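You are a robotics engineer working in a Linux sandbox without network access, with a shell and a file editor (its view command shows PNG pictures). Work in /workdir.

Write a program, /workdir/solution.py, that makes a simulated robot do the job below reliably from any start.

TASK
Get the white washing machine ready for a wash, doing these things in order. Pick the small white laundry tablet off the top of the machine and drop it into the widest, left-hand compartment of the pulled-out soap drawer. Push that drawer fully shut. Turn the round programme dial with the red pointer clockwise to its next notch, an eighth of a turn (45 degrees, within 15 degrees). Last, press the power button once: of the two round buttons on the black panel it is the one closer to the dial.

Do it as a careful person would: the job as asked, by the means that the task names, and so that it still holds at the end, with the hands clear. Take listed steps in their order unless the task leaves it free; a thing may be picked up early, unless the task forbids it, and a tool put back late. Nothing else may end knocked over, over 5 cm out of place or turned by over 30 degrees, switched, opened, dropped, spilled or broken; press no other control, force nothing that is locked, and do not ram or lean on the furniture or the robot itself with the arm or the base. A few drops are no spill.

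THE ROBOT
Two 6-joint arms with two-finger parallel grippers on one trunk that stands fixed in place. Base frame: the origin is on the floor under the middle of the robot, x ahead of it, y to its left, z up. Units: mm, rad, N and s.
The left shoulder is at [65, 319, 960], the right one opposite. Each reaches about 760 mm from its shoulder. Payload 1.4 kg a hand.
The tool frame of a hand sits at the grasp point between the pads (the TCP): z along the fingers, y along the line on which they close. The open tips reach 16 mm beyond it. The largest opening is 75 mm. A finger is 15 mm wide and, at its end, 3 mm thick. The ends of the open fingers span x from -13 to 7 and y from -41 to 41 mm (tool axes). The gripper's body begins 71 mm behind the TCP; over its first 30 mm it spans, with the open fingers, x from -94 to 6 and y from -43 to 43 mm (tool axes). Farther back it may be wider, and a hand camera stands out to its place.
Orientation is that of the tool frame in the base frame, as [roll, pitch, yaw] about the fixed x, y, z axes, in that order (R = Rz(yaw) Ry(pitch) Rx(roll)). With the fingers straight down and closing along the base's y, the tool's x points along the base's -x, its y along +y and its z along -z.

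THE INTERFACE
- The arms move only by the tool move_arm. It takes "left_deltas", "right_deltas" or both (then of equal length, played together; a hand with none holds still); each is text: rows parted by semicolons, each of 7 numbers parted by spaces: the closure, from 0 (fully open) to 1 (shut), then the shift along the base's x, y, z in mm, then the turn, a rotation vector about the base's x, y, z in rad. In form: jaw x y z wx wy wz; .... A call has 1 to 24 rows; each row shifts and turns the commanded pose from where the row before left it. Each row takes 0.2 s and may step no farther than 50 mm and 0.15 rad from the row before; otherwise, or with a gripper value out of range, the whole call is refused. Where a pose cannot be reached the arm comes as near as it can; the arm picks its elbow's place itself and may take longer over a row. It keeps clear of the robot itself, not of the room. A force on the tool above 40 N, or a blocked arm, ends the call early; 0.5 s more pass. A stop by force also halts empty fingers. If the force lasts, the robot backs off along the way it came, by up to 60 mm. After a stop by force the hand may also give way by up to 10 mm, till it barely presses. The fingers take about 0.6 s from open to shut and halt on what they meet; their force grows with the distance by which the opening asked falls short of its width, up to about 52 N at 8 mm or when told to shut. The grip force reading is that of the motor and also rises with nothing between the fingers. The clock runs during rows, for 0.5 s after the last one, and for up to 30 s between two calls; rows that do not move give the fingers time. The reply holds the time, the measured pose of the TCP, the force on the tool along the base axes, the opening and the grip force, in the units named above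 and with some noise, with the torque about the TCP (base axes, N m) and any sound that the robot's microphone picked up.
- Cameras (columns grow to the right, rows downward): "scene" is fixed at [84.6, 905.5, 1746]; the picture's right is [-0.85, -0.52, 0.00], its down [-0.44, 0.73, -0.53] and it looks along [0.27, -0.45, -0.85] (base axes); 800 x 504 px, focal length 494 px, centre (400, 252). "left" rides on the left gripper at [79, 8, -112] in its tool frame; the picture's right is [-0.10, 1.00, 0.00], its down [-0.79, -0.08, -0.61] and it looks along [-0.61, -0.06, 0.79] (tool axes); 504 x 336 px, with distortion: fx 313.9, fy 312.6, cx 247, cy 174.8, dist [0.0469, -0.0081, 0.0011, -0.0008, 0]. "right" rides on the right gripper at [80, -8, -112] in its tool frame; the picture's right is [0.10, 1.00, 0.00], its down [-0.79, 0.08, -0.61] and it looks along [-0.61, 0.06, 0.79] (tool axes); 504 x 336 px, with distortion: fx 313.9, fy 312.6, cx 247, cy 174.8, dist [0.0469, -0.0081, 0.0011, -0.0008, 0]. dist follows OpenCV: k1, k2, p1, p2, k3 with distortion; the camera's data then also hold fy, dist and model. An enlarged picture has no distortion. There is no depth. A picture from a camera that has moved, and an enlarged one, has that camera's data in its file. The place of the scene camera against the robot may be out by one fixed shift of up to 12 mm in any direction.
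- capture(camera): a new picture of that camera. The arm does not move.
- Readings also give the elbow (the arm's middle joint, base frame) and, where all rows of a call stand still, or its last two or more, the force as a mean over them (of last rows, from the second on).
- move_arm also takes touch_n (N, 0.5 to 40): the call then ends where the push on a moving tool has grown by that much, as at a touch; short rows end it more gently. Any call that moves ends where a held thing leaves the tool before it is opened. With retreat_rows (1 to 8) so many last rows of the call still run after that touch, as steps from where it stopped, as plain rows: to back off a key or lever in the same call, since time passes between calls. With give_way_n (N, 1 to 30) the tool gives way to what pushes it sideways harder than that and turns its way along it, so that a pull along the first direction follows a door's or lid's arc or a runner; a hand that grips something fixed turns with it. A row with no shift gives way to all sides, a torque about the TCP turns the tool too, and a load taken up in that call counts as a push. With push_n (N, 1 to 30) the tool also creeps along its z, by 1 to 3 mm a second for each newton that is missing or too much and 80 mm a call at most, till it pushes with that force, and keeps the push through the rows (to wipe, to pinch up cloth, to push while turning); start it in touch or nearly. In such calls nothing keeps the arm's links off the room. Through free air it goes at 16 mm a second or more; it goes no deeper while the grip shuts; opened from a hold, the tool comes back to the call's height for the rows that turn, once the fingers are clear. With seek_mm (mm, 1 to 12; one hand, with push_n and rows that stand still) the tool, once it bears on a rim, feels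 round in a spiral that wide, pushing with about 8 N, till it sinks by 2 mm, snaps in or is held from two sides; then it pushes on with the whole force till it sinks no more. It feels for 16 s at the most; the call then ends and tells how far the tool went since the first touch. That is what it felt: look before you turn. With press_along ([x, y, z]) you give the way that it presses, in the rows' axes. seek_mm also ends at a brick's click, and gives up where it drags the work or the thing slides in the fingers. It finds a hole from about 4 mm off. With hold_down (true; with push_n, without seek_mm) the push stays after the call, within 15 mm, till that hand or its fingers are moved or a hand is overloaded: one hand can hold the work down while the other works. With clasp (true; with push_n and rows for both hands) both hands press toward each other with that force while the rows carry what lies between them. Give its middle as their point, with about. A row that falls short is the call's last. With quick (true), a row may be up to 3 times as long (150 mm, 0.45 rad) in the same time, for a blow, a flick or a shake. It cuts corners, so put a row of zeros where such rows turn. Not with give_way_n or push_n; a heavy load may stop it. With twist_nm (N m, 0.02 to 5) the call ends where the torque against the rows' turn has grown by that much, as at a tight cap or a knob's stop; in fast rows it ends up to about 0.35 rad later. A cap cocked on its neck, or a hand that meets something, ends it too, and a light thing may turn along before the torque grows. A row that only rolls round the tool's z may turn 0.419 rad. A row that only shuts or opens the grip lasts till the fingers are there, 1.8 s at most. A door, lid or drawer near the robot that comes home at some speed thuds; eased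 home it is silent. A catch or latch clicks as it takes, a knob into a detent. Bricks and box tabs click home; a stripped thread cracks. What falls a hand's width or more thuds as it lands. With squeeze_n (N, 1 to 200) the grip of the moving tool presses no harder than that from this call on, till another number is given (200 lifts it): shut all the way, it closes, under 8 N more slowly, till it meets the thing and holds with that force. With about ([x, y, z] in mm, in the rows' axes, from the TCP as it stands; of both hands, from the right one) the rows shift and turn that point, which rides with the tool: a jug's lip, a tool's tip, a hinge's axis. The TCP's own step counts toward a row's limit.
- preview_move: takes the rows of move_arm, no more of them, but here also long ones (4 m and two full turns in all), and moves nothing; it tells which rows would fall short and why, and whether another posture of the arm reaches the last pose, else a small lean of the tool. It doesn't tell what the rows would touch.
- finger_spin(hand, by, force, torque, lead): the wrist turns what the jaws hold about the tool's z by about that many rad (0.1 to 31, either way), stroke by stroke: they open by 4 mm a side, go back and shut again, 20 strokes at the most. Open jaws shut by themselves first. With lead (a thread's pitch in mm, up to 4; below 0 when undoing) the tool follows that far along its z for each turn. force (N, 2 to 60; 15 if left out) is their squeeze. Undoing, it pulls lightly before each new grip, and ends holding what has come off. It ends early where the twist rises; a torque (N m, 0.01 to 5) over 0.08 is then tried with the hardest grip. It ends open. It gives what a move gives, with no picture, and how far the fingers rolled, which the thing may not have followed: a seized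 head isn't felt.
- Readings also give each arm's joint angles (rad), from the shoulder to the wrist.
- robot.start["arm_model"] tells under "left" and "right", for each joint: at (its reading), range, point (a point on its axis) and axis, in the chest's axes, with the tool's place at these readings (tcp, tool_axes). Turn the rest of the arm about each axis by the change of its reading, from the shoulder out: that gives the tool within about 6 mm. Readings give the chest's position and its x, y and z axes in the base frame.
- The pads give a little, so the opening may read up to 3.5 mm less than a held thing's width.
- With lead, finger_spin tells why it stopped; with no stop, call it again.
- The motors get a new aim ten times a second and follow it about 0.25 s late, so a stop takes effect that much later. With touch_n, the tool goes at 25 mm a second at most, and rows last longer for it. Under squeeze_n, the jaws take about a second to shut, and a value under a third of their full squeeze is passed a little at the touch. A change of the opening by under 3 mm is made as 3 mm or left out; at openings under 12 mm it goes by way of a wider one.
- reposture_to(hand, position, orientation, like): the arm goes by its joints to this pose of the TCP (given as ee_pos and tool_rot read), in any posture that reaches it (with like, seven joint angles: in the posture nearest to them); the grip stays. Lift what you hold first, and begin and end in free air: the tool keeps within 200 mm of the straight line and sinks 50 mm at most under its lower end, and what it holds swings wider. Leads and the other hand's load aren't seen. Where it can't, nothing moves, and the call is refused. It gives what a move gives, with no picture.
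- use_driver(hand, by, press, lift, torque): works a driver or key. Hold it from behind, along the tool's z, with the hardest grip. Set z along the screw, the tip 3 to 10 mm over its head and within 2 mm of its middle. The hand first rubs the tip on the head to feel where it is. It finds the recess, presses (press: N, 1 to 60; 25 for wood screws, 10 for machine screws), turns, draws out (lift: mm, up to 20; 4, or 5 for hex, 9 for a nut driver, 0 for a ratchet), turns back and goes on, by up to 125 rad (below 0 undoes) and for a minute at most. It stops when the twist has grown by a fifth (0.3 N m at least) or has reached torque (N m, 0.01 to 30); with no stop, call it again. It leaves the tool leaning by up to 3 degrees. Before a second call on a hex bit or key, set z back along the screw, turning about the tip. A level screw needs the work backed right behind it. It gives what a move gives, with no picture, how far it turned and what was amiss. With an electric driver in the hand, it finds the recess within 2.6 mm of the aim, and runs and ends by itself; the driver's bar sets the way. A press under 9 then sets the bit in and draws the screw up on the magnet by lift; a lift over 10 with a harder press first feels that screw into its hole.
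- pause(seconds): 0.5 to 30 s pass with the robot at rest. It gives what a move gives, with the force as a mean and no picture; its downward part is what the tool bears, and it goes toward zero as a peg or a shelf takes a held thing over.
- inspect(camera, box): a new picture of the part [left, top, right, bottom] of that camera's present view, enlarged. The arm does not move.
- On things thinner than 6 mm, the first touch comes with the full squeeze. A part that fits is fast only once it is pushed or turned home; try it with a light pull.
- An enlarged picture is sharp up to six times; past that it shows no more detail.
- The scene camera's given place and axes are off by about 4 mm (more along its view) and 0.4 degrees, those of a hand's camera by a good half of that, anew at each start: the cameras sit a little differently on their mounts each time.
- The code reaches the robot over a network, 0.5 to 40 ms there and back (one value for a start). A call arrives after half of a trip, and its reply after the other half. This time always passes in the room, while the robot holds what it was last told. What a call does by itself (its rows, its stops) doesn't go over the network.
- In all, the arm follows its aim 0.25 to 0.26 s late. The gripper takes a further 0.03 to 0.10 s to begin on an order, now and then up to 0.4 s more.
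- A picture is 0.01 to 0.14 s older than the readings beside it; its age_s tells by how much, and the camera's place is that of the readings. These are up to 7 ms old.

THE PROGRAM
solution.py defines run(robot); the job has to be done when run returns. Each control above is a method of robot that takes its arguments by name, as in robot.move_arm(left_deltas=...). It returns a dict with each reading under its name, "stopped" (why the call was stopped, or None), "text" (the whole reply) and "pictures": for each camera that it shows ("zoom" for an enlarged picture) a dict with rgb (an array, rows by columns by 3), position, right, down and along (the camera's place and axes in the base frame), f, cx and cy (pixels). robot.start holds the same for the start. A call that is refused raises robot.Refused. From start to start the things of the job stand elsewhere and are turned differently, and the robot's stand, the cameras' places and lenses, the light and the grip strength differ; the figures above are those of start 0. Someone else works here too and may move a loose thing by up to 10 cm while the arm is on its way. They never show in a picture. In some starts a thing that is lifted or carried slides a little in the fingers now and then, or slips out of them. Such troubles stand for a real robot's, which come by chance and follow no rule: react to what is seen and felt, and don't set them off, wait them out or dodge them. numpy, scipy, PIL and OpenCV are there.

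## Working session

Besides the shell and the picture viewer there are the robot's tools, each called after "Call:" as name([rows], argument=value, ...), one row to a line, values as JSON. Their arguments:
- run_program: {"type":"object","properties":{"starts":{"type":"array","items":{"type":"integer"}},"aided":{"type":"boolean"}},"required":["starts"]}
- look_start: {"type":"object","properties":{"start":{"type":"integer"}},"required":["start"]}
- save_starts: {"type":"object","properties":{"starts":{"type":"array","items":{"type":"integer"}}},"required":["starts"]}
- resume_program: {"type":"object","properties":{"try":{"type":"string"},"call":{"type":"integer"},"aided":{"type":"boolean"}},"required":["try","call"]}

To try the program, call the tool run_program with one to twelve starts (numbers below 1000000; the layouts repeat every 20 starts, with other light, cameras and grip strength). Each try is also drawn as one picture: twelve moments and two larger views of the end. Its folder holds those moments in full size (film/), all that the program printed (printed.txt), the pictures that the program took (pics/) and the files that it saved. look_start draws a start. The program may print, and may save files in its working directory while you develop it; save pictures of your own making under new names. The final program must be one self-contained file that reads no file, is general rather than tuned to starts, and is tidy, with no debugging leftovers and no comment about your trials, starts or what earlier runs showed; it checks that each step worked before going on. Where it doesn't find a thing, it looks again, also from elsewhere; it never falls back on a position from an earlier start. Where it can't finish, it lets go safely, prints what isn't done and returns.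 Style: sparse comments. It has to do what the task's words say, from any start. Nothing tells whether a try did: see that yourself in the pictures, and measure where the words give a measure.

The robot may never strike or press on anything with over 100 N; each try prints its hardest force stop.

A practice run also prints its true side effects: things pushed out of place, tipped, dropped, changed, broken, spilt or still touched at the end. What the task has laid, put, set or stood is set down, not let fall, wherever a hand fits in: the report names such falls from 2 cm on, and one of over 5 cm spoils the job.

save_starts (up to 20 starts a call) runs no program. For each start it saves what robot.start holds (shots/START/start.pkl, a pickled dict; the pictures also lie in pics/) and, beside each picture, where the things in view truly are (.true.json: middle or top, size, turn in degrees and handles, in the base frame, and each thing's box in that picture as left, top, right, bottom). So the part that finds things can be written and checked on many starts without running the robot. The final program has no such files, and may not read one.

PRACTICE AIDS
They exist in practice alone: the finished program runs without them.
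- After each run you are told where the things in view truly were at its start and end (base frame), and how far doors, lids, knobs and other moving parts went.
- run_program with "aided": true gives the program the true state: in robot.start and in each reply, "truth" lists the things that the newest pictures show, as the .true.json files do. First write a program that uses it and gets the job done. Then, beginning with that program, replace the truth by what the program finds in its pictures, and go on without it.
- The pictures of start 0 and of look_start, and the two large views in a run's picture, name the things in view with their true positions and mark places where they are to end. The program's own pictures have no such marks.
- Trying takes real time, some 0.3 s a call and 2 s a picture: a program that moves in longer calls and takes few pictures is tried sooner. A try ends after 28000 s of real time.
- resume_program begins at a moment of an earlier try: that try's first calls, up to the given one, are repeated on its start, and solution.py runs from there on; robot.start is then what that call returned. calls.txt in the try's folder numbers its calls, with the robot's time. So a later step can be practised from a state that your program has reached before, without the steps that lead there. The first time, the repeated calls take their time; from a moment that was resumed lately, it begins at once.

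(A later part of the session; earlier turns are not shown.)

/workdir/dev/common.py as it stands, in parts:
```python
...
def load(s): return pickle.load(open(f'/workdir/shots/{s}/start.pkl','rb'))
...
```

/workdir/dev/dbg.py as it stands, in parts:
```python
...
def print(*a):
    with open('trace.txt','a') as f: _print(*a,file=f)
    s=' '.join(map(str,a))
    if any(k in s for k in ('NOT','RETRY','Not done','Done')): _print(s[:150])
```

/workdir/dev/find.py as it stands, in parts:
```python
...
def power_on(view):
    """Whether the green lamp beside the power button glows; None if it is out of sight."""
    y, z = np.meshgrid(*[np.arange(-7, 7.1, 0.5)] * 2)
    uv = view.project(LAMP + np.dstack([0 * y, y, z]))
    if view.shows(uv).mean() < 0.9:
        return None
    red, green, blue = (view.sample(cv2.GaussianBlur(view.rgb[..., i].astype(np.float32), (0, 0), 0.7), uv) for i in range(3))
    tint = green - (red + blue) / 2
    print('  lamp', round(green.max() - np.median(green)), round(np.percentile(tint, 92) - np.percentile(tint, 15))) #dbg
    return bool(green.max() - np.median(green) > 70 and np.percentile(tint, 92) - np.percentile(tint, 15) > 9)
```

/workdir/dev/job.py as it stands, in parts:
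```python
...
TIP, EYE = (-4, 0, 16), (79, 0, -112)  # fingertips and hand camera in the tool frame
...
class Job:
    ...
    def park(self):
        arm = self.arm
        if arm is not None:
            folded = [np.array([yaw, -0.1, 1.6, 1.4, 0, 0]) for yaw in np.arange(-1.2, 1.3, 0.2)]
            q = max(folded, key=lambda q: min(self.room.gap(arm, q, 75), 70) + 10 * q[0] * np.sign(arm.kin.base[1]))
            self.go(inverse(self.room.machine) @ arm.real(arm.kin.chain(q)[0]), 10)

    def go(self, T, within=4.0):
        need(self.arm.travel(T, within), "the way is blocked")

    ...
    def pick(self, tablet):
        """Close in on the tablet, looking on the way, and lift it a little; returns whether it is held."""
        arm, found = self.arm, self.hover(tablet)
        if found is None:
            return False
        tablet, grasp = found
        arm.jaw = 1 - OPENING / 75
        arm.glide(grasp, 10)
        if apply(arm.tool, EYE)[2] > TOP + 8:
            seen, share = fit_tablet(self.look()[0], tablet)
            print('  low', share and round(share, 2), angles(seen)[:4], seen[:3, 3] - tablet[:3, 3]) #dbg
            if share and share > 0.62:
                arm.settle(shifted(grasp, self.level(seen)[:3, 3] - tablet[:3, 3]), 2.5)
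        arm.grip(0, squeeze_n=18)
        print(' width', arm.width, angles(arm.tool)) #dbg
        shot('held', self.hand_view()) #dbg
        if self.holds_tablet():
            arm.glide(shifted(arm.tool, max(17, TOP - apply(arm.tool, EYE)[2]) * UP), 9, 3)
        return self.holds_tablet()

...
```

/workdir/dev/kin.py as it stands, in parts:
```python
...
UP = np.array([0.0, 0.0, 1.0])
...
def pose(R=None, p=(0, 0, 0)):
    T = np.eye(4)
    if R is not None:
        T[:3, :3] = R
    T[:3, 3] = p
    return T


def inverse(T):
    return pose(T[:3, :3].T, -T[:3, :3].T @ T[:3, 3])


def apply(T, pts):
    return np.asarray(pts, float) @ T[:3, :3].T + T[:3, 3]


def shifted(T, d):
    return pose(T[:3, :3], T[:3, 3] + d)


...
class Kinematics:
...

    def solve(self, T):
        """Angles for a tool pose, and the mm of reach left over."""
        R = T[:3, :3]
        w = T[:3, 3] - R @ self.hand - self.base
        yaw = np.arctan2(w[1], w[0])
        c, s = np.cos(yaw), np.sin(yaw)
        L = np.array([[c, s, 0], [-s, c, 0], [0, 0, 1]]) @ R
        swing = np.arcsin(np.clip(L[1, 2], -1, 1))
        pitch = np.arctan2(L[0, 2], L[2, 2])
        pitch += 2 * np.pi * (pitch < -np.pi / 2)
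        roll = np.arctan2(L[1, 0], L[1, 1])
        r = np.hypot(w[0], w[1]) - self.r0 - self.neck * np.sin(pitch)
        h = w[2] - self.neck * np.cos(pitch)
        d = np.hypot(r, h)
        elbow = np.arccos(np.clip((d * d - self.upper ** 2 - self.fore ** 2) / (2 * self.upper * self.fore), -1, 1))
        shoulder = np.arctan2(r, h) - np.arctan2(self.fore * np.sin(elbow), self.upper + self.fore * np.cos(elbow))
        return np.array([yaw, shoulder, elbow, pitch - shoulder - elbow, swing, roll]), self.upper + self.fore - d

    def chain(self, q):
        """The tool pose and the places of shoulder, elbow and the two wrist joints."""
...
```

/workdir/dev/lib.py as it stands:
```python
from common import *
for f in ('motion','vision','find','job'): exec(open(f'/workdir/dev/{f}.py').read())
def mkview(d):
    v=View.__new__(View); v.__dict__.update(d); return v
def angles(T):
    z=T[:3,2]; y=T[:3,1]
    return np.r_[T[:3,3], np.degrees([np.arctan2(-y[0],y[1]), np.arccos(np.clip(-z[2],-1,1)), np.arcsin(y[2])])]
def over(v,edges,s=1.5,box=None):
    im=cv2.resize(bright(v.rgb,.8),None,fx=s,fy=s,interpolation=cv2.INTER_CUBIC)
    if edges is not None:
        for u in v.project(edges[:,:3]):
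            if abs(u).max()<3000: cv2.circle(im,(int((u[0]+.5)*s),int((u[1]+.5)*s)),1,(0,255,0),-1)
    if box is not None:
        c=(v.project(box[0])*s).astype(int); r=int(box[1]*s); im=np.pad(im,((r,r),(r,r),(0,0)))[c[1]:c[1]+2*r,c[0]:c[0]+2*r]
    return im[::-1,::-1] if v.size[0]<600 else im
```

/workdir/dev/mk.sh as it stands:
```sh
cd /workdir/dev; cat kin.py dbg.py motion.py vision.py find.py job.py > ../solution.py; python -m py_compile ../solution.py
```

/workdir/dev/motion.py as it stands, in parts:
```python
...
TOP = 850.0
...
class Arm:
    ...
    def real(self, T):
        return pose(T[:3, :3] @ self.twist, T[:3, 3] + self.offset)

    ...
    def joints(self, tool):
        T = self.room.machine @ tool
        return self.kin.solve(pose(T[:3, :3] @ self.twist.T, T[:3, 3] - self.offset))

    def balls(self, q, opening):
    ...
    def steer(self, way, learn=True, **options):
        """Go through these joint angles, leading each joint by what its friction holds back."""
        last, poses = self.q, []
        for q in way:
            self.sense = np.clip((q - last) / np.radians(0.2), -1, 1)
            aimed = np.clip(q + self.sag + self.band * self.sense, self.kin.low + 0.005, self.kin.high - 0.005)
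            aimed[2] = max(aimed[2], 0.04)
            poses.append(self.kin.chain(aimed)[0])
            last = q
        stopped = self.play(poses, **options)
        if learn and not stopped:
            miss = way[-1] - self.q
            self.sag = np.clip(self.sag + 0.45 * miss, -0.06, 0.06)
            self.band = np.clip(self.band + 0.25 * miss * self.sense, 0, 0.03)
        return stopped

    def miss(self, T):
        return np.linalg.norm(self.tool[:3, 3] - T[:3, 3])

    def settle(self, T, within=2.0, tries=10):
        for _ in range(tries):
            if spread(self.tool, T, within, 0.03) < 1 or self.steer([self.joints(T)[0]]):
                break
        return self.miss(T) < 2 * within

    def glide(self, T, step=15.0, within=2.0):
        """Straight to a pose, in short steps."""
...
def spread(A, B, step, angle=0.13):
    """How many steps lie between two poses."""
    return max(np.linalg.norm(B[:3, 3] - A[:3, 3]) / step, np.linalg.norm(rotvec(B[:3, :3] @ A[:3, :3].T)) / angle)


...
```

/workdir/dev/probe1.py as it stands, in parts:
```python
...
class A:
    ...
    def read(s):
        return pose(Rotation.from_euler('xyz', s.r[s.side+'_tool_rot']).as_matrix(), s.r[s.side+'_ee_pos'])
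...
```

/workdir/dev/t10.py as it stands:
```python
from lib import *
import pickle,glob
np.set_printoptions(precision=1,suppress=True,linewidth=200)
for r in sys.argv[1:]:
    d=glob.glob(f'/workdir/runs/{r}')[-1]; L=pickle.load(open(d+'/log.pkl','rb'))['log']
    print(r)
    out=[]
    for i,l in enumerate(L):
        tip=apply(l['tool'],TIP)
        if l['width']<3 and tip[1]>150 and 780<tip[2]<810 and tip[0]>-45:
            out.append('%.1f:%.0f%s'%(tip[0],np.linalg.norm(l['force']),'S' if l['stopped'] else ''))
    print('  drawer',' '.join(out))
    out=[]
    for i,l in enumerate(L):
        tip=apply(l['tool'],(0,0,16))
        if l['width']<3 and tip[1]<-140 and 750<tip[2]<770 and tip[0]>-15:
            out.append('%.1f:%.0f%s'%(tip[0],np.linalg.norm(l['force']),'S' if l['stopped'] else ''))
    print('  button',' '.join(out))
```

```bash
cd /workdir/runs; for s in 7 16 19 22 24; do echo "--- $s"; sed -n '4,/== shut/p' 018_start$s/trace.txt | cut -c1-118; done; grep -h -E "lamp|pointer| drawer " 018_*/trace.txt | tr '\n' ';'
```

```text
--- 7
  search 0.91 [104.  268.8 850.  103.4]
 use left [46. inf]
  look 1 0.87 104 by [-6.9  1.8  3.5] [ 3.5 -0.3 -2.7] at [-87.3 269.2 905.   -2.7  29.8   3.5] 
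  track 0.68 [103.3 268.2 849.4 103. ]
 hover [ 94.9 266.4 864.   12.   64.    0. ]
  look 3 0.58 26 by [0.  0.3 0.5] [-0.2 -0.3  0. ] at [ 76.6 260.9 898.5  11.8  64.3  -0.2] NOT FOUND
  track 0.88 [104.9 268.2 850.1 103. ]
 width 33.4 [ 97.8 267.1 864.7  11.9  63.9   0.3]
 plan 24 [-55. 224. 804.  -0.  30.   0.]
 plan 5 [ 25.  224.  879.3  10.   65.    0. ]
  look 6 0.73 72 by [-0.7  0.6 -0.1] [-0.3 -0.6 -0.1] at [-56.3 224.  879.9  -0.4  30.2  -0.4] 
 release 33.4 [-54.6 224.6 805.2   0.   30.   -0.1]
  look 7 0.83 125 by [ 2.   0.3 -1.2] [ 0.3  0.1 -0.2] at [-138.2  221.8  871.5   -0.3   10.     0.4] 
  search 0.9 [-60.8 226.2 740.9  90.9]
== shut the drawer
--- 16
  search 0.8 [101.8 161.6 850.  105. ]
 use right [inf 76.]
  look 1 0.85 112 by [ 3.5  1.9 -4.2] [-2.   1.5 -1.6] at [-66.7 101.4 899.   18.7  37.7  -1.5] 
  track 0.93 [103.1 158.8 850.  104.8]
 hover [ 95.3 155.4 864.   24.   64.    0. ]
  look 3 0.71 31 by [ 0.  -0.6 -2.8] [-0.7  0.9 -0.1] at [ 80.7 147.6 895.9  23.8  63.   -0.1] NOT FOUND
  track 0.84 [104.2 157.4 854.6 103.8]
 width 33.5 [ 96.3 153.3 864.7  24.   64.4  -0. ]
 plan 74 [-95. 224. 820.  25.  60.   0.]
 plan 29 [ 25.  224.  883.6  35.   70.    0. ]
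  look 6 0.74 72 by [-0.4  2.7 -2.7] [-0.4 -0.5  0.6] at [-95.5 225.9 875.9  25.9  60.3  -0.7] 
 release 33.5 [-94.9 223.3 819.5  25.   59.7  -0.2]
  look 7 0.84 114 by [ 2.7 -1.9  3.4] [-1.7 -0.8 -1.8] at [-172.3  177.9  906.2  -30.9   29.6   29.6] 
  search 0.84 [-91.7 222.5 740.9 114. ]
== shut the drawer
--- 19
  search 0.89 [ 62.5 194.4 850.  117.9]
 use left [69. inf]
  look 1 0.8 113 by [ 2.   4.6 -2.4] [-0.   1.2 -1.9] at [-76.6 199.7 902.1  -1.6  34.   -0. ] 
  track 0.95 [ 63.4 194.2 849.  117.8]
 hover [ 54.9 194.2 864.   -0.   64.    0. ]
  look 3 0.71 49 by [-0.7 -0.9 -4.2] [-0.   0.3  0.1] at [ 36.4 193.9 892.8   0.1  63.9  -0.1] 
  track 0.93 [ 64.8 190.7 849.7 117.8]
 width 40.3 [ 57.1 191.4 862.8   0.4  64.3   0.1]
 plan 29 [-75. 224. 804.  -0.  35.   0.]
 plan 1 [ 25.  224.  878.5  -0.   65.    0. ]
  look 6 0.78 83 by [1.4 0.  3.9] [-0.  -0.6  0.1] at [-74.9 223.2 880.9   0.1  35.2  -0. ] 
 release 40.3 [-74.1 224.1 802.1  -0.1  34.8  -0.1]
  look 7 0.78 104 by [-1.  -2.8  1.1] [-0.2  1.4 -0.2] at [-180.2  188.5  904.4   75.2   28.9  -28.9] 
  search 0.89 [-80.6 221.3 740.9 130.2]
== shut the drawer
--- 22
  search 0.81 [ 28.1 154.9 849.9   4.3]
 use right [inf 28.]
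  look 1 0.8 140 by [-5.7 -2.6  3.7] [ 7.1 -0.9 -4.6] at [-86.9 151.5 907.4  -4.5  35.7   6.7] 
  track 0.96 [ 27.  155.2 849.    4. ]
 hover [ 18.7 154.6 865.8   4.   55.    0. ]
  look 3 0.83 67 by [ 0.2 -0.1 -0.3] [ 0.6 -0.7 -0.2] at [  3.7 153.6 899.    3.7  56.2   1.3] 
  track 0.94 [ 28.9 155.  847.7   3.6]
  look 5 0.72 59 by [ 1.1  0.3 -3.7] [-0.2 -0.2 -0. ] at [ 21.3 154.1 861.4   4.1  54.9  -0.2] 
  low 0.98 [ 30.6 155.9 846.8   3.4] [ 1.7  0.8 -3.2]
 width 23.8 [ 23.8 156.7 866.1   4.   55.3   0.3]
 plan 47 [-95. 224. 804.   5.  60.   0.]
 plan 23 [ 25.  224.  883.4  15.   70.    0. ]
  look 7 0.77 94 by [ 0.2 -2.2 -3. ] [-0.6  0.8 -0.5] at [-93.8 223.7 880.3   4.6  59.4  -0.3] 
 release 23.8 [-95.5 221.6 803.8   4.9  59.7  -0.6]
  look 8 0.79 98 by [0.8 1.8 5. ] [0.9 0.1 2.2] at [-161.7  203.7  921.   -28.2   20.8   20.8] 
  search 0.92 [-93.3 219.1 740.9   2.2]
== shut the drawer
--- 24
  search 0.78 [155.6 167.4 850.   -0.8]
 use right [inf 90.]
  look 1 0.81 108 by [ 7.  -0.  -4.1] [-2.5 -0.  -1.1] at [-73.4 169.2 898.5  -1.   34.9  -2.4] 
  track 0.83 [156.8 166.8 850.3  -0.7]
 hover [149.4 163.5 866.3  24.   52.    0. ]
  look 3 0.73 28 by [ 0.1 -1.1 -2.1] [-1.   1.9 -0.6] at [134.8 154.3 894.9  23.4  49.7  -0.1] NOT FOUND
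  track 0.79 [164.3 168.2 854.5  -0.4]
  look 5 0.63 19 by [-0.1  0.  -0.8] [ 0.   1.9 -0.1] at [154.5 162.5 865.5  31.9  50.4   1.2] NOT FOUND
  low 0.83 [168.  169.8 849.5   0.6] [ 3.7  1.6 -0.5]
 width 24.1 [159.9 164.7 868.4  31.9  52.5   0.2]
 plan 27 [-95. 224. 788.  -0.  45.   0.]
 plan 11 [ 25.  224.  864.2  30.   50.    0. ]
  look 7 0.78 87 by [ 3.1 -1.3  3.3] [0.2 0.2 0.6] at [-93.3 221.2 880.2   0.5  44.7  -0.4] 
 release 24.1 [-94.2 223.4 787.4  -0.1  45.2   0.3]
  look 8 0.79 103 by [-0.1 -2.3 -0. ] [ 0.2 -0.9 -1.2] at [-161.4  198.   911.8  -30.6   20.1   20.1] 
  search 0.91 [-82.4 218.9 740.9   0. ]
== shut the drawer
 drawer True 0 -1.0;  pointer 0 0.57 0.0;  pointer 46 0.64 0.01;  lamp 4 1;  lamp 221 13;Done: tablet in the drawer, drawer shut, dial turned one notch, power button pressed.; drawer True 6.7894663422110355 3.0;  pointer 0 0.52 0.0;  pointer 45 0.56 0.01;  lamp 6 1;  lamp 220 16;Done: tablet in the drawer, drawer shut, dial turned one notch, power button pressed.; drawer True 0 0.0;  pointer 3 0.91 0.01;  pointer 45 0.89 0.0;  lamp 5 2;  lamp 214 15;Done: tablet in the drawer, drawer shut, dial turned one notch, power button pressed.; drawer True 0.58309609154459 0.0;  pointer 2 0.57 0.0;  pointer 46 0.51 0.0;  lamp 5 1;  lamp 229 16;Done: tablet in the drawer, drawer shut, dial turned one notch, power button pressed.; drawer True 0 3.0;  pointer 359 0.41 0.01;  pointer 45 0.55 0.01;  lamp 9 1;  lamp 203 11;Done: tablet in the drawer, drawer shut, dial turned one notch, power button pressed.; drawer True 0 2.0;  pointer 1 0.62 0.01;  pointer 45 0.54 0.0;  lamp 4 1;  lamp 218 13;Done: tablet in the drawer, drawer shut, dial turned one notch, power button pressed.;
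```

```bash
cd /workdir/dev; grep -n "says" ../runs/018_start24/trace.txt | cut -c1-200; cat > t12.py <<'E'
from lib import *
import pickle,glob
np.set_printoptions(precision=1,suppress=True,linewidth=200)
d=glob.glob(f'/workdir/runs/{sys.argv[1]}')[-1]; L=pickle.load(open(d+'/log.pkl','rb'))['log']
for i in eval(sys.argv[2]):
    l=L[i]; print(i+1,'%.1f'%l['time'],angles(l['tool']),'aim-read',l['aimed'][:3,3]-l['read'][:3,3],'q',np.degrees(l['q']),'F',np.array(l['force']),l['width'],l['stopped'] or '')
E
python t12.py 018_start24 'range(3,36)'
```

```text
23:   call 89 says ['heard: click', 'stopped in row 1 (right hand): the force on the tool passed its limit at 40 N (the readings are from after the stop); the commanded pose is now the measured one'] 
35:   call 106 says ['heard: click'] None
46:   call 121 says ['heard: click'] None
4 16.2 [134.7 155.4 897.1  24.   51.9  -0. ] aim-read [ 0.5  0.8 10.3] q [ -2.2  62.3  27.3  39.6 -12.1  12.3] F [10.3 -0.9 -0.6] 75.1 
5 18.1 [141.8 160.4 905.   26.1  54.    0.6] aim-read [ 0.7 -1.8 -9.7] q [ -2.7  62.5  25.4  38.6 -10.   10.7] F [-13.2   0.8  -1.4] 68.0 
6 19.0 [143.5 156.4 874.5  28.2  51.3  -0. ] aim-read [ 0.8 -0.5 -2.1] q [-3.5 65.7 24.5 39.  -7.7  8.9] F [ 7.2  1.6 -0.4] 68.0 
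7 19.8 [149.9 161.  875.5  29.7  52.4  -0.1] aim-read [-0.6 -1.  -6.3] q [-3.8 67.8 20.8 39.2 -6.5  7.5] F [-16.9   1.1  -0.2] 68.0 
8 20.5 [154.6 162.5 866.3  32.   52.    0.1] aim-read [-0.8 -1.2 -5.7] q [-4.5 71.2 15.9 40.9 -3.9  5.9] F [-10.7   1.5  -0.4] 68.0 
9 22.0 [164.5 169.6 886.8  32.   55.2   0.4] aim-read [ -9.6  -1.1 -26.2] q [-4.5 75.   6.  43.9 -4.1  5.7] F [-7.2  0.9  3.1] 68.0 
10 22.9 [158.4 164.9 869.1  32.1  52.3  -0.1] aim-read [ -9.8  -0.1 -22.8] q [-4.5 75.2  7.6 45.  -4.   5.7] F [7.4 0.8 2.9] 68.0 
11 23.6 [157.8 164.  867.6  32.1  52.1   0. ] aim-read [-1.8 -1.4 -5. ] q [-4.6 74.1 10.1 43.7 -3.9  5.7] F [0.5 0.7 1.8] 68.0 
12 28.7 [159.9 164.7 868.4  31.9  52.5   0.2] aim-read [-3.7 -0.4 -5.8] q [-4.6 75.2  7.9 44.5 -4.   5.9] F [ 6.5 -0.4  0.7] 24.1 
13 29.4 [158.7 163.9 867.9  31.9  52.    0. ] aim-read [-11.5   0.2 -26.5] q [-4.6 76.2  5.7 46.2 -4.1  5.9] F [ 4.1 -0.4  2.5] 24.1 
14 30.2 [156.5 161.2 866.8  31.8  50.9  -0. ] aim-read [-20.    1.5 -38.5] q [-4.7 77.1  3.4 48.7 -3.9  5.9] F [-0.9  0.3  3.8] 24.1 
15 30.9 [152.9 158.9 854.2  31.8  49.2  -0.4] aim-read [-19.    1.5 -25.6] q [-4.6 77.9  3.5 49.5 -4.   5.9] F [0.2 0.4 0.4] 24.1 
16 31.8 [149.  155.3 867.4  32.   48.6  -0.4] aim-read [-10.    0.5 -10. ] q [-4.7 74.6  7.  49.9 -3.8  5.8] F [ 9.1 -0.8  0.3] 24.1 
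17 32.5 [148.6 154.  861.8  31.7  48.4  -0.6] aim-read [-15.3   1.3 -39.2] q [-4.6 73.6 10.  48.2 -4.2  5.9] F [ 6.7 -1.4  5.5] 24.1 
18 33.4 [151.  157.5 863.2  31.7  49.4  -0.4] aim-read [-24.3   2.5 -63.1] q [-4.5 74.2  9.1 47.4 -4.2  5.9] F [-2.7  0.5 10.1] 24.1 
19 34.2 [153.9 158.4 866.2  31.9  50.1  -0.3] aim-read [-27.6   3.  -68.4] q [-4.7 75.2  6.9 47.9 -4.   5.7] F [-7.5  1.1  8.5] 24.1 
20 34.9 [153.3 158.5 863.8  31.7  49.8  -0.4] aim-read [-27.1   3.9 -66. ] q [-4.6 75.8  6.1 48.5 -4.2  5.9] F [-0.3 -0.9  8.6] 24.1 
21 35.6 [154.5 158.9 863.5  31.8  50.   -0.3] aim-read [-28.2   4.6 -65.7] q [-4.7 76.8  4.3 49.1 -4.   5.8] F [-7.3  0.9  9.7] 24.1 
22 36.5 [153.2 160.  863.3  31.7  50.   -0.4] aim-read [-28.    3.4 -65.5] q [-4.5 76.3  5.2 48.6 -4.3  5.9] F [ 1.4 -0.7  8.1] 24.1 
23 37.2 [154.8 158.8 863.6  32.1  50.   -0.1] aim-read [-28.5   3.6 -65.8] q [-4.8 77.1  3.7 49.4 -3.6  5.7] F [-11.1   2.1  10.1] 24.1 
24 38.1 [153.4 160.8 864.2  31.7  50.2  -0.2] aim-read [-28.4   2.9 -65.2] q [-4.5 76.   5.9 48.1 -4.2  6.1] F [-0.9  0.8  7.2] 24.1 
25 39.4 [139.4 157.2 840.1  30.8  47.   -1. ] aim-read [ 4.8  7.7 12. ] q [-3.6 72.7 16.  44.6 -5.7  7.1] F [14.4 -1.  -0.2] 24.1 
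26 40.2 [122.9 176.9 856.7  32.1  49.   -0.1] aim-read [1.6 0.2 6.4] q [-1.4 68.4 21.9 40.9 -6.   8. ] F [ 3.2 -0.2  0.2] 24.1 
27 41.0 [119.6 180.1 867.1  31.2  50.8   0.4] aim-read [-2.5  5.1 -0.6] q [-0.8 65.3 26.7 37.5 -7.1  9.1] F [11.8 -1.1  1.3] 24.1 
28 41.7 [104.  186.9 866.3  30.8  50.9  -0.2] aim-read [-2.7  4.9 -1.1] q [ 1.  62.7 32.  34.9 -9.2 10. ] F [11.7 -0.8  1.9] 24.1 
29 42.4 [ 92.4 193.  866.5  30.5  50.5  -0.2] aim-read [-4.8  6.4 -2.8] q [  2.3  61.9  33.3  35.1 -10.4  11.2] F [14.6  0.2  1.5] 24.1 
30 43.1 [ 76.7 199.1 866.2  30.5  50.4  -0.3] aim-read [-4.   5.7 -3.5] q [  4.   59.9  37.   33.8 -11.6  12.2] F [13.4 -0.6  1. ] 24.1 
31 43.9 [ 65.5 205.8 865.6  30.4  50.5  -0. ] aim-read [-5.9  6.5 -4.1] q [  5.3  59.1  38.7  32.9 -12.6  13.3] F [10.   1.3  2.8] 24.1 
32 44.6 [ 52.2 211.9 865.9  30.5  50.5   0. ] aim-read [-6.6  6.7 -4.9] q [  6.7  57.8  41.   32.  -13.5  14.3] F [ 6.7 -0.1  0.4] 24.1 
33 45.3 [ 38.4 214.6 865.5  29.5  49.4  -0.3] aim-read [-12.9   7.6 -11.6] q [  8.2  57.2  41.5  33.8 -15.4  16.1] F [12.7  1.8  0.5] 24.1 
34 46.0 [ 25.9 223.5 865.3  29.8  50.3  -0. ] aim-read [-7.2  8.6 -6.9] q [  9.8  56.3  43.7  31.8 -16.4  16.9] F [ 0.4 -1.2  0.9] 24.1 
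35 46.7 [  7.9 222.6 865.   26.8  49.   -0.3] aim-read [-10.1   4.   -9.2] q [ 11.7  55.   45.3  34.  -19.7  20.7] F [ 5.  -0.2  1.5] 24.1 
36 47.5 [ -3.6 224.1 865.5  23.5  48.4   0.4] aim-read [-1.9  4.1  6.2] q [ 13.1  54.7  45.1  36.1 -22.4  24.9] F [-5.  -2.6 -0.5] 24.1 
```

```bash
cd /workdir/dev; python - <<'E'
p='kin.py'; s=open(p).read()
s=s.replace('''    def solve(self, T):
        """Angles for a tool pose, and the mm of reach left over."""''','''    def solve(self, T, bend=0.0):
        """Angles for a tool pose, with the elbow bent at least so far, and the mm of reach left over."""''')
s=s.replace('''        elbow = np.arccos(np.clip((d * d - self.upper ** 2 - self.fore ** 2) / (2 * self.upper * self.fore), -1, 1))
''','''        cosine = (d * d - self.upper ** 2 - self.fore ** 2) / (2 * self.upper * self.fore)
        elbow = np.arccos(np.clip(cosine, -1, np.cos(bend)))
''')
open(p,'w').write(s)
p='motion.py'; s=open(p).read()
s=s.replace('''        return self.kin.solve(pose(T[:3, :3] @ self.twist.T, T[:3, 3] - self.offset))
''','''        return self.kin.solve(pose(T[:3, :3] @ self.twist.T, T[:3, 3] - self.offset), 0.22)

    def tool_at(self, q):
        return inverse(self.room.machine) @ self.real(self.kin.chain(q)[0])
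''')
s=s.replace("aimed[2] = max(aimed[2], 0.04)","aimed[2] = max(aimed[2], 0.12)")
s=s.replace('''        for _ in range(tries):
            if spread(self.tool, T, within, 0.03) < 1 or self.steer([self.joints(T)[0]]):
                break
        return self.miss(T) < 2 * within
''','''        q = self.joints(T)[0]
        for _ in range(tries):
            if spread(self.tool, self.tool_at(q), within, 0.03) < 1 or self.steer([q]):
                break
        return self.miss(self.tool_at(q)) < 2 * within
''')
open(p,'w').write(s)
p='job.py'; s=open(p).read()
s=s.replace("self.go(inverse(self.room.machine) @ arm.real(arm.kin.chain(q)[0]), 10)","self.go(arm.tool_at(q), 10)")
s=s.replace('''            arm.glide(shifted(arm.tool, max(17, TOP - apply(arm.tool, EYE)[2]) * UP), 9, 3)
''','''            rise = max(17, TOP - apply(arm.tool, EYE)[2])
            arm.glide(shifted(arm.tool, rise * UP - 8 * grasp[:3, 2] * (1, 1, 0)), 10, 3)
''')
open(p,'w').write(s)
p='find.py'; s=open(p).read()
s=s.replace("np.percentile(tint, 15) > 9)","np.percentile(tint, 15) > 5)")
open(p,'w').write(s)
E
sh mk.sh
```

```text
(no output)
```

Call:
run_program(starts=[24,8,10,12,13,15,17,18], aided=true)

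```text
start 24: the program ran to its end; ended at 148 s after 128 calls; force stops 0; side effects: none; picture: runs/019_start24/film.png
truly, at the start (base frame, mm): laundry tablet middle [748.0, -355.0, 858.0], turned 136.0 degrees; washing machine soap drawer middle [569.0, -158.0, 770.0], slid to 190.0 (shut 0.0, open 200.0); washing machine program dial middle [511.0, -355.0, 776.0], turned to 0.0 degrees (shut 0.0, open 315.0); fridge freezer door middle [286.0, 454.0, 1238.0], turned to 0.0 degrees (shut 0.0, open 112.0); washing machine start button middle [333.0, -545.0, 760.0], slid to -0.0 (shut 0.0, open 2.0); round wooden board middle [569.0, -554.0, 858.0], turned -105.0 degrees
truly, at the end (base frame, mm): laundry tablet middle [749.0, -282.0, 749.0], turned 135.0 degrees; washing machine soap drawer inside top [751.0, -277.0, 741.0], turned -135.0 degrees; washing machine soap drawer middle [703.0, -292.0, 770.0], slid to 0.0 (shut 0.0, open 200.0); washing machine program dial middle [511.0, -355.0, 776.0], turned to 44.9 degrees (shut 0.0, open 315.0); washing machine power button middle [407.0, -471.0, 760.0], slid to -0.0 (shut 0.0, open 2.0); washing machine start button middle [333.0, -545.0, 760.0], slid to -0.0 (shut 0.0, open 2.0); fridge freezer door middle [286.0, 454.0, 1238.0], turned to 0.0 degrees (shut 0.0, open 112.0); kettle switch middle [85.0, -794.0, 837.0], turned to -0.0 degrees (shut 0.0, open 14.0); electric kettle middle [139.0, -832.0, 931.0], turned 145.0 degrees; round wooden board middle [569.0, -554.0, 858.0], turned -105.0 degrees
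truly, parts that move: washing machine soap drawer slides from 0 (shut) to 200 (open) mm: 190 at the start, -0 to 190 on the way, 0 at the end; washing machine program dial turns from 0 (shut) to 315 (open) degrees: 0 at the start, 0 to 46.2 on the way, 44.9 at the end; fridge freezer door turns from 0 (shut) to 112 (open) degrees: 0 at the start, 0 to 0 on the way, 0 at the end; washing machine start button slides from 0 (shut) to 2 (open) mm: -0 at the start, -0 to -0 on the way, -0 at the end; washer water lever turns from 0 (shut) to 90 (open) degrees: 0 at the start, 0 to 0 on the way, 0 at the end; washing machine door turns from 0 (shut) to 130 (open) degrees: 0 at the start, 0 to 0 on the way, 0 at the end; washing machine power button slides from 0 (shut) to 2 (open) mm: -0 at the start, -0 to 0.7 on the way, -0 at the end; kettle switch turns from 0 (shut) to 14 (open) degrees: -0 at the start, -0 to -0 on the way, -0 at the end
  look 3 0.76 29 by [-0.  -1.  -2.5] [-0.8  2.1 -0.5] at [136.4 156.4 893.7  23.2  49.9  -0. ] NOT FOUND
  look 5 0.68 21 by [-0.1 -0.  -1.4] [ 0.   1.2 -0. ] at [153.2 163.6 865.9  31.9  51.1   0.6] NOT FOUND
Done: tablet in the drawer, drawer shut, dial turned one notch, power button pressed.

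start 8: the program ran to its end; ended at 134 s after 115 calls; force stops 0; side effects: none; picture: runs/019_start8/film.png
truly, at the start (base frame, mm): laundry tablet middle [691.0, 402.0, 858.0], turned 71.0 degrees; washing machine soap drawer inside top [587.0, 384.0, 741.0], turned -90.0 degrees; washing machine soap drawer middle [564.0, 341.0, 770.0], slid to 190.0 (shut 0.0, open 200.0); washing machine program dial middle [663.0, 160.0, 776.0], turned to 0.0 degrees (shut 0.0, open 315.0); washing machine power button middle [671.0, 5.0, 760.0], slid to -0.0 (shut 0.0, open 2.0); washing machine start button middle [671.0, -100.0, 760.0], slid to -0.0 (shut 0.0, open 2.0)
truly, at the end (base frame, mm): washing machine soap drawer inside top [777.0, 385.0, 741.0], turned -90.0 degrees; washing machine soap drawer middle [754.0, 341.0, 770.0], slid to 0.0 (shut 0.0, open 200.0); washing machine program dial middle [663.0, 160.0, 776.0], turned to 44.7 degrees (shut 0.0, open 315.0); washing machine power button middle [671.0, 5.0, 760.0], slid to -0.0 (shut 0.0, open 2.0); washing machine start button middle [671.0, -100.0, 760.0], slid to -0.0 (shut 0.0, open 2.0)
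truly, parts that move: washing machine soap drawer slides from 0 (shut) to 200 (open) mm: 190 at the start, -0 to 190 on the way, 0 at the end; washing machine program dial turns from 0 (shut) to 315 (open) degrees: 0 at the start, 0 to 44.7 on the way, 44.7 at the end; washing machine power button slides from 0 (shut) to 2 (open) mm: -0 at the start, -0 to 0.9 on the way, -0 at the end; washing machine start button slides from 0 (shut) to 2 (open) mm: -0 at the start, -0 to -0 on the way, -0 at the end; washing machine door turns from 0 (shut) to 130 (open) degrees: 0 at the start, 0 to 0 on the way, 0 at the end; kettle lid turns from 0 (shut) to 82 (open) degrees: -0 at the start, -0 to -0 on the way, -0 at the end
Done: tablet in the drawer, drawer shut, dial turned one notch, power button pressed.

start 10: the program ran to its end; ended at 137 s after 117 calls; force stops 1, the hardest at 40 N; side effects: none; picture: runs/019_start10/film.png
truly, at the start (base frame, mm): laundry tablet middle [741.0, 332.0, 858.0], turned 146.0 degrees; washing machine soap drawer middle [564.0, 341.0, 770.0], slid to 190.0 (shut 0.0, open 200.0); washing machine program dial middle [663.0, 160.0, 776.0], turned to 0.0 degrees (shut 0.0, open 315.0); washing machine power button middle [671.0, 5.0, 760.0], slid to -0.0 (shut 0.0, open 2.0); electric kettle middle [737.0, -440.0, 931.0], turned -170.0 degrees; kettle lid middle [762.0, -436.0, 1046.0], turned to -0.0 degrees (shut 0.0, open 82.0)
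truly, at the end (base frame, mm): washing machine soap drawer inside top [777.0, 385.0, 741.0], turned -90.0 degrees; washing machine soap drawer middle [754.0, 341.0, 770.0], slid to 0.0 (shut 0.0, open 200.0); washing machine program dial middle [663.0, 160.0, 776.0], turned to 44.8 degrees (shut 0.0, open 315.0); washing machine power button middle [671.0, 5.0, 760.0], slid to -0.0 (shut 0.0, open 2.0); kettle switch middle [672.0, -451.0, 837.0], turned to -0.0 degrees (shut 0.0, open 14.0); washing machine start button middle [671.0, -100.0, 760.0], slid to -0.0 (shut 0.0, open 2.0); electric kettle middle [737.0, -440.0, 931.0], turned -170.0 degrees; kettle lid middle [762.0, -436.0, 1046.0], turned to -0.0 degrees (shut 0.0, open 82.0)
truly, parts that move: washing machine soap drawer slides from 0 (shut) to 200 (open) mm: 190 at the start, -0 to 190 on the way, 0 at the end; washing machine program dial turns from 0 (shut) to 315 (open) degrees: 0 at the start, 0 to 44.8 on the way, 44.8 at the end; washing machine power button slides from 0 (shut) to 2 (open) mm: -0 at the start, -0 to 2 on the way, -0 at the end; kettle lid turns from 0 (shut) to 82 (open) degrees: -0 at the start, -0 to -0 on the way, -0 at the end; washing machine door turns from 0 (shut) to 130 (open) degrees: 0 at the start, 0 to 0 on the way, 0 at the end; washing machine start button slides from 0 (shut) to 2 (open) mm: -0 at the start, -0 to -0 on the way, -0 at the end; kettle switch turns from 0 (shut) to 14 (open) degrees: -0 at the start, -0 to -0 on the way, -0 at the end
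Done: tablet in the drawer, drawer shut, dial turned one notch, power button pressed.

start 12: the program ran to its end; ended at 140 s after 117 calls; force stops 1, the hardest at 40 N; side effects: none; picture: runs/019_start12/film.png
truly, at the start (base frame, mm): laundry tablet middle [766.0, 344.0, 858.0], turned 94.0 degrees; washing machine soap drawer inside top [637.0, 334.0, 741.0], turned -90.0 degrees; washing machine soap drawer middle [614.0, 290.0, 770.0], slid to 190.0 (shut 0.0, open 200.0); washing machine program dial middle [713.0, 110.0, 776.0], turned to 0.0 degrees (shut 0.0, open 315.0); washing machine power button middle [721.0, -45.0, 760.0], slid to -0.0 (shut 0.0, open 2.0)
truly, at the end (base frame, mm): washing machine soap drawer middle [804.0, 290.0, 770.0], slid to 0.0 (shut 0.0, open 200.0); washing machine program dial middle [713.0, 110.0, 776.0], turned to 45.1 degrees (shut 0.0, open 315.0); washing machine power button middle [721.0, -45.0, 760.0], slid to -0.0 (shut 0.0, open 2.0)
truly, parts that move: washing machine soap drawer slides from 0 (shut) to 200 (open) mm: 190 at the start, 0 to 190 on the way, 0 at the end; washing machine program dial turns from 0 (shut) to 315 (open) degrees: 0 at the start, 0 to 45.1 on the way, 45.1 at the end; washing machine power button slides from 0 (shut) to 2 (open) mm: -0 at the start, -0 to 1.2 on the way, -0 at the end; washing machine door turns from 0 (shut) to 130 (open) degrees: 0 at the start, 0 to 0 on the way, 0 at the end; washing machine start button slides from 0 (shut) to 2 (open) mm: -0 at the start, -0 to -0 on the way, -0 at the end
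Done: tablet in the drawer, drawer shut, dial turned one notch, power button pressed.

start 13: the program ran to its end; ended at 133 s after 108 calls; force stops 0; side effects: none; picture: runs/019_start13/film.png
truly, at the start (base frame, mm): laundry tablet middle [772.0, 378.0, 858.0], turned 107.0 degrees; washing machine soap drawer inside top [637.0, 334.0, 741.0], turned -90.0 degrees; washing machine soap drawer middle [614.0, 291.0, 770.0], slid to 190.0 (shut 0.0, open 200.0); washing machine program dial middle [713.0, 110.0, 776.0], turned to 0.0 degrees (shut 0.0, open 315.0); washing machine start button middle [721.0, -150.0, 760.0], slid to -0.0 (shut 0.0, open 2.0); kettle switch middle [722.0, -501.0, 837.0], turned to -0.0 degrees (shut 0.0, open 14.0); electric kettle middle [787.0, -490.0, 931.0], turned -170.0 degrees
truly, at the end (base frame, mm): washing machine soap drawer inside top [827.0, 335.0, 741.0], turned -90.0 degrees; washing machine soap drawer middle [804.0, 291.0, 770.0], slid to 0.0 (shut 0.0, open 200.0); washing machine program dial middle [713.0, 110.0, 776.0], turned to 45.1 degrees (shut 0.0, open 315.0); washing machine power button middle [721.0, -45.0, 760.0], slid to -0.0 (shut 0.0, open 2.0); washing machine start button middle [721.0, -150.0, 760.0], slid to -0.0 (shut 0.0, open 2.0); kettle switch middle [722.0, -501.0, 837.0], turned to -0.0 degrees (shut 0.0, open 14.0); electric kettle middle [787.0, -490.0, 931.0], turned -170.0 degrees
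truly, parts that move: washing machine soap drawer slides from 0 (shut) to 200 (open) mm: 190 at the start, -0 to 190 on the way, 0 at the end; washing machine program dial turns from 0 (shut) to 315 (open) degrees: 0 at the start, 0 to 45.1 on the way, 45.1 at the end; washing machine start button slides from 0 (shut) to 2 (open) mm: -0 at the start, -0 to -0 on the way, -0 at the end; kettle switch turns from 0 (shut) to 14 (open) degrees: -0 at the start, -0 to -0 on the way, -0 at the end; washing machine door turns from 0 (shut) to 130 (open) degrees: 0 at the start, 0 to 0 on the way, 0 at the end; washing machine power button slides from 0 (shut) to 2 (open) mm: -0 at the start, -0 to 1.9 on the way, -0 at the end
  look 3 0.68 34 by [0.1 0.3 1. ] [-0.4 -0.6  0.1] at [ 21.4 260.7 894.9  16.2  63.8  -0.5] NOT FOUND
Done: tablet in the drawer, drawer shut, dial turned one notch, power button pressed.

start 15: the program ran to its end; ended at 145 s after 109 calls; force stops 1, the hardest at 40 N; side effects: none; picture: runs/019_start15/film.png
truly, at the start (base frame, mm): laundry tablet middle [752.0, 285.0, 858.0], turned -77.0 degrees; washing machine soap drawer inside top [637.0, 284.0, 741.0], turned -90.0 degrees; washing machine soap drawer middle [614.0, 240.0, 770.0], slid to 190.0 (shut 0.0, open 200.0); washing machine program dial middle [713.0, 60.0, 776.0], turned to 0.0 degrees (shut 0.0, open 315.0); washing machine power button middle [721.0, -95.0, 760.0], slid to -0.0 (shut 0.0, open 2.0)
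truly, at the end (base frame, mm): washing machine soap drawer inside top [827.0, 284.0, 741.0], turned -90.0 degrees; washing machine soap drawer middle [804.0, 240.0, 770.0], slid to 0.0 (shut 0.0, open 200.0); washing machine program dial middle [713.0, 60.0, 776.0], turned to 44.5 degrees (shut 0.0, open 315.0); washing machine power button middle [721.0, -95.0, 760.0], slid to -0.0 (shut 0.0, open 2.0)
truly, parts that move: washing machine soap drawer slides from 0 (shut) to 200 (open) mm: 190 at the start, -0 to 190 on the way, 0 at the end; washing machine program dial turns from 0 (shut) to 315 (open) degrees: 0 at the start, 0 to 44.5 on the way, 44.5 at the end; washing machine power button slides from 0 (shut) to 2 (open) mm: -0 at the start, -0 to 1.7 on the way, -0 at the end; washing machine door turns from 0 (shut) to 130 (open) degrees: 0 at the start, 0 to 0 on the way, 0 at the end; washing machine start button slides from 0 (shut) to 2 (open) mm: -0 at the start, -0 to -0 on the way, -0 at the end; kettle switch turns from 0 (shut) to 14 (open) degrees: -0 at the start, -0 to -0 on the way, -0 at the end
Done: tablet in the drawer, drawer shut, dial turned one notch, power button pressed.

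start 17: the program ran to its end; ended at 143 s after 119 calls; force stops 1, the hardest at 40 N; side effects: none; picture: runs/019_start17/film.png
truly, at the start (base frame, mm): laundry tablet middle [750.0, 330.0, 858.0], turned 19.0 degrees; washing machine soap drawer inside top [637.0, 334.0, 741.0], turned -90.0 degrees; washing machine soap drawer middle [614.0, 291.0, 770.0], slid to 190.0 (shut 0.0, open 200.0); washing machine program dial middle [713.0, 110.0, 776.0], turned to 0.0 degrees (shut 0.0, open 315.0); washing machine power button middle [721.0, -45.0, 760.0], slid to -0.0 (shut 0.0, open 2.0); washing machine start button middle [721.0, -150.0, 760.0], slid to -0.0 (shut 0.0, open 2.0)
truly, at the end (base frame, mm): washing machine soap drawer middle [804.0, 291.0, 770.0], slid to 0.0 (shut 0.0, open 200.0); washing machine program dial middle [713.0, 110.0, 776.0], turned to 44.6 degrees (shut 0.0, open 315.0); washing machine power button middle [721.0, -45.0, 760.0], slid to -0.0 (shut 0.0, open 2.0); washing machine start button middle [721.0, -150.0, 760.0], slid to -0.0 (shut 0.0, open 2.0)
truly, parts that move: washing machine soap drawer slides from 0 (shut) to 200 (open) mm: 190 at the start, -0 to 190 on the way, 0 at the end; washing machine program dial turns from 0 (shut) to 315 (open) degrees: 0 at the start, 0 to 44.6 on the way, 44.6 at the end; washing machine power button slides from 0 (shut) to 2 (open) mm: -0 at the start, -0 to 1.3 on the way, -0 at the end; washing machine start button slides from 0 (shut) to 2 (open) mm: -0 at the start, -0 to -0 on the way, -0 at the end; washing machine door turns from 0 (shut) to 130 (open) degrees: 0 at the start, 0 to 0 on the way, 0 at the end
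Done: tablet in the drawer, drawer shut, dial turned one notch, power button pressed.

start 18: the program ran to its end; ended at 142 s after 113 calls; force stops 1, the hardest at 40 N; side effects: none; picture: runs/019_start18/film.png
truly, at the start (base frame, mm): laundry tablet middle [766.0, 341.0, 858.0], turned 180.0 degrees; washing machine soap drawer inside top [637.0, 334.0, 741.0], turned -90.0 degrees; washing machine soap drawer middle [614.0, 291.0, 770.0], slid to 190.0 (shut 0.0, open 200.0); washing machine program dial middle [713.0, 110.0, 776.0], turned to 0.0 degrees (shut 0.0, open 315.0); washing machine power button middle [721.0, -45.0, 760.0], slid to -0.0 (shut 0.0, open 2.0); washing machine start button middle [721.0, -150.0, 760.0], slid to -0.0 (shut 0.0, open 2.0); kettle switch middle [722.0, -501.0, 837.0], turned to -0.0 degrees (shut 0.0, open 14.0)
truly, at the end (base frame, mm): washing machine soap drawer middle [804.0, 291.0, 770.0], slid to 0.0 (shut 0.0, open 200.0); washing machine program dial middle [713.0, 110.0, 776.0], turned to 44.8 degrees (shut 0.0, open 315.0); washing machine power button middle [721.0, -45.0, 760.0], slid to -0.0 (shut 0.0, open 2.0); washing machine start button middle [721.0, -150.0, 760.0], slid to -0.0 (shut 0.0, open 2.0); kettle switch middle [722.0, -501.0, 837.0], turned to -0.0 degrees (shut 0.0, open 14.0)
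truly, parts that move: washing machine soap drawer slides from 0 (shut) to 200 (open) mm: 190 at the start, -0 to 190 on the way, 0 at the end; washing machine program dial turns from 0 (shut) to 315 (open) degrees: 0 at the start, 0 to 44.8 on the way, 44.8 at the end; washing machine power button slides from 0 (shut) to 2 (open) mm: -0 at the start, -0 to 1.8 on the way, -0 at the end; washing machine start button slides from 0 (shut) to 2 (open) mm: -0 at the start, -0 to -0 on the way, -0 at the end; kettle switch turns from 0 (shut) to 14 (open) degrees: -0 at the start, -0 to -0 on the way, -0 at the end; washing machine door turns from 0 (shut) to 130 (open) degrees: 0 at the start, 0 to 0 on the way, 0 at the end
Done: tablet in the drawer, drawer shut, dial turned one notch, power button pressed.
```

```bash
cd /workdir/runs; grep -H -E "stopped in row" 019_*/trace.txt | grep says | cut -c1-110; cd ../dev; python t10.py 019_start{24,8,10,12,13,15,17,18}; cd ../runs; grep -h -E " width| release|  search| low " 019_*/trace.txt | cut -c1-75 | paste - - - | head -30; grep -h -E "lamp|pointer| drawer T| drawer F" 019_*/trace.txt | tr '\n' ';'
```

```text
019_start10/trace.txt:   call 61 says ['heard: click', 'stopped in row 1 (left hand): the force on the tool pa
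019_start12/trace.txt:   call 63 says ['stopped in row 1 (left hand): the force on the tool passed its limit a
019_start15/trace.txt:   call 55 says ['heard: click', 'stopped in row 1 (left hand): the force on the tool pa
019_start17/trace.txt:   call 59 says ['heard: click', 'stopped in row 1 (left hand): the force on the tool pa
019_start18/trace.txt:   call 56 says ['heard: click', 'stopped in row 1 (left hand): the force on the tool pa
019_start24
  drawer -41.8:7 -26.3:10 -11.5:9 -9.6:9 -6.6:9 -6.2:6 -5.5:14 -5.3:11 -4.8:12 -4.6:14 -4.2:14 -3.8:14 -2.9:11 -2.6:17 -0.7:18 -35.2:5 -35.0:1
  button -13.8:6 -13.4:5 -10.8:5 -9.5:4
019_start8
  drawer -41.9:8 -27.4:6 -12.8:8 -9.2:5 -7.4:6 -4.2:5 -3.0:10 -2.0:14 -1.5:18 0.7:20 -32.6:8
  button -14.4:9 -14.4:4 -14.7:6 -14.2:2 -12.8:3 -10.6:7 -8.4:9 -5.4:7 -4.3:9
019_start10
  drawer -41.3:9 -25.5:5 -12.4:6 -9.5:6 -7.3:10 -5.0:10 -4.7:13 -3.8:19 -3.0:25 -1.6:1S -36.3:7
  button -14.3:8 -14.6:2 -14.8:2 -13.5:7 -11.3:3 -10.3:6 -7.5:3 -5.5:10 -4.7:11 -3.2:2 -1.6:5
019_start12
  drawer -42.7:8 -26.6:12 -13.0:11 -10.9:12 -9.8:18 -8.6:12 -7.8:1S -44.3:9
  button -14.5:13 -13.4:2 -12.6:10 -9.6:6 -8.8:13 -5.9:2 -4.2:12 -2.7:17
019_start13
  drawer -41.8:8 -27.9:8 -12.8:7 -8.8:7 -6.0:7 -3.4:8 -2.2:11 -1.1:18 1.5:12 -31.7:6
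  button -12.5:10 -11.3:14 -8.7:9 -7.5:8 -5.6:15 -3.8:9
019_start15
  drawer -41.5:8 -27.9:9 -12.0:9 -9.9:11 -6.7:8 -5.1:11 -4.3:18 -2.0:1S -36.8:3
  button -13.0:9 -14.6:2 -11.9:8 -10.1:7 -8.8:12 -6.1:4 -5.1:9
019_start17
  drawer -42.6:8 -27.3:8 -19.2:1S
  button -14.2:9 -11.1:13 -9.9:1 -8.1:11 -5.9:12 -3.6:2 -2.0:12 -0.8:14 0.2:14 1.0:15 2.0:3 3.0:14
019_start18
  drawer -42.4:10 -27.8:12 -11.1:9 -9.2:8 -7.4:8 -4.8:8 -3.3:14 -2.3:19 -0.1:2S -35.4:5
  button -14.9:2 -12.6:3 -11.3:10 -9.4:11 -6.5:10 -5.1:19 -3.6:17 -1.5:13
  search 0.82 [ 65.5 172.3 850.  144.4]	 width 24.1 [ 63.7 173.1 865.1 -31.9  60.9   0.1]	 release 24.1 [-55.3 224.1 787.7   0.1  29.8   0.1]
  search 0.88 [-62.5 231.3 741.    2.5]	 dial width 50.2 [-21.   -4.  777.   -0.7  85.3 -15.6]	  search 0.87 [ 41.1 234.2 850.   94.5]
 width 33.7 [ 35.6 229.7 867.    4.   61.3   0.1]	 release 33.7 [-74.1 222.8 805.4  -0.   35.1   0. ]	  search 0.84 [-86.  221.3 741.   91.2]
 dial width 50.3 [-21.7   1.6 772.3   0.4  84.7 -14.7]	  search 0.87 [ 46.7 268.5 850.  105.8]	 width 33.4 [ 41.5 267.5 866.2  16.1  64.2   0. ]
 release 33.4 [-74.8 223.4 802.9  -0.2  35.1   0. ]	  search 0.79 [-83.7 221.9 740.9  86.4]	 dial width 51.0 [-21.3   0.7 775.7  -0.3  84.7 -15.1]
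  search 0.81 [ 28.3 225.7 850.  104.5]	 width 33.6 [ 22.3 226.1 865.4  12.1  58.   -0.1]	 release 33.6 [-74.6 224.1 806.7   0.1  35.3   0. ]
  search 0.92 [-78.5 225.4 741.   76.7]	 dial width 50.6 [-22.2  -1.  774.6  -0.2  84.9 -14.4]	  search 0.91 [ 24.4 220.7 850.   19.3]
  low 0.98 [ 20.3 222.9 851.9  20.7] [-3.   4.1  1.9]	 width 23.7 [ 10.4 221.9 866.6  16.   54.7  -0.3]	 release 23.7 [-75.  224.1 787.4   0.   30.1  -0.1]
  search 0.8 [-76.7 224.6 740.9 168.3]	 dial width 50.4 [-22.4  -1.9 775.6  -0.1  85.1 -15. ]	  search 0.76 [ 40.7 231.2 850.   -0.9]
  low 0.98 [ 41.5 229.1 848.3  -0.5] [ 0.4 -0.3 -1.7]	 width 23.8 [ 33.  229.1 864.8   0.1  58.9  -0.6]	 release 23.8 [-76.1 223.9 785.4  -0.   34.5  -0.1]
  search 0.92 [-78.7 225.5 741.   -0.2]	 dial width 50.2 [-21.5  -0.5 773.5   0.3  85.2 -14.9]	  search 0.78 [155.6 167.4 850.   -0.8]
  low 0.84 [165.3 168.8 851.2  -0. ] [ 2.  -0.7  1.2]	 width 24.1 [158.9 163.6 865.4  32.   52.7  -0.1]	 release 24.1 [-95.3 224.9 790.1   0.1  44.9  -0.1]
  search 0.92 [-87.6 218.9 741.   -1.4]	 dial width 51.3 [-21.9   3.4 775.    1.4  82.6 -45. ]	  search 0.82 [ 17.9 241.7 850.   70.2]
  low 0.82 [ 18.7 239.5 849.2  70.3] [ 1.4 -1.2 -0.8]	 width 33.4 [ 12.7 242.4 865.5 -20.   49.    0.1]	 release 33.4 [-55.2 224.  803.7   0.1  30.    0.2]
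  search 0.92 [-58.8 225.1 740.9  80.3]	 dial width 50.6 [-21.4  -1.  775.2  -0.3  85.2 -15.2]	
 drawer True 0 1.0;  pointer 358 0.44 0.0;  pointer 46 0.7 0.0;  lamp 12 1;  lamp 219 13; drawer True 6.600292835609437 3.0;  pointer 0 0.86 0.01;  pointer 46 0.79 0.01;  lamp 12 2;  lamp 219 22; drawer True 0 -1.0;  pointer 1 0.83 0.0;  pointer 46 0.81 0.01;  lamp 13 1;  lamp 215 19; drawer True 0.006826120160525306 3.0;  pointer 1 0.81 0.0;  pointer 45 0.77 0.0;  lamp 22 2;  lamp 214 22; drawer True 17.200119679892104 0.0;  pointer 0 0.61 0.0;  pointer 45 0.8 0.0;  lamp 16 1;  lamp 216 22; drawer True 0 2.0;  pointer 0 0.58 0.0;  pointer 46 0.81 0.01;  lamp 15 1;  lamp 222 18; drawer True 0 0.0;  pointer 2 0.58 0.0;  pointer 46 0.6 0.0;  lamp 4 1;  lamp 226 15; drawer True 0 3.0;  pointer 358 0.43 0.0;  pointer 45 0.53 0.01;  lamp 10 2;  lamp 214 13;
```

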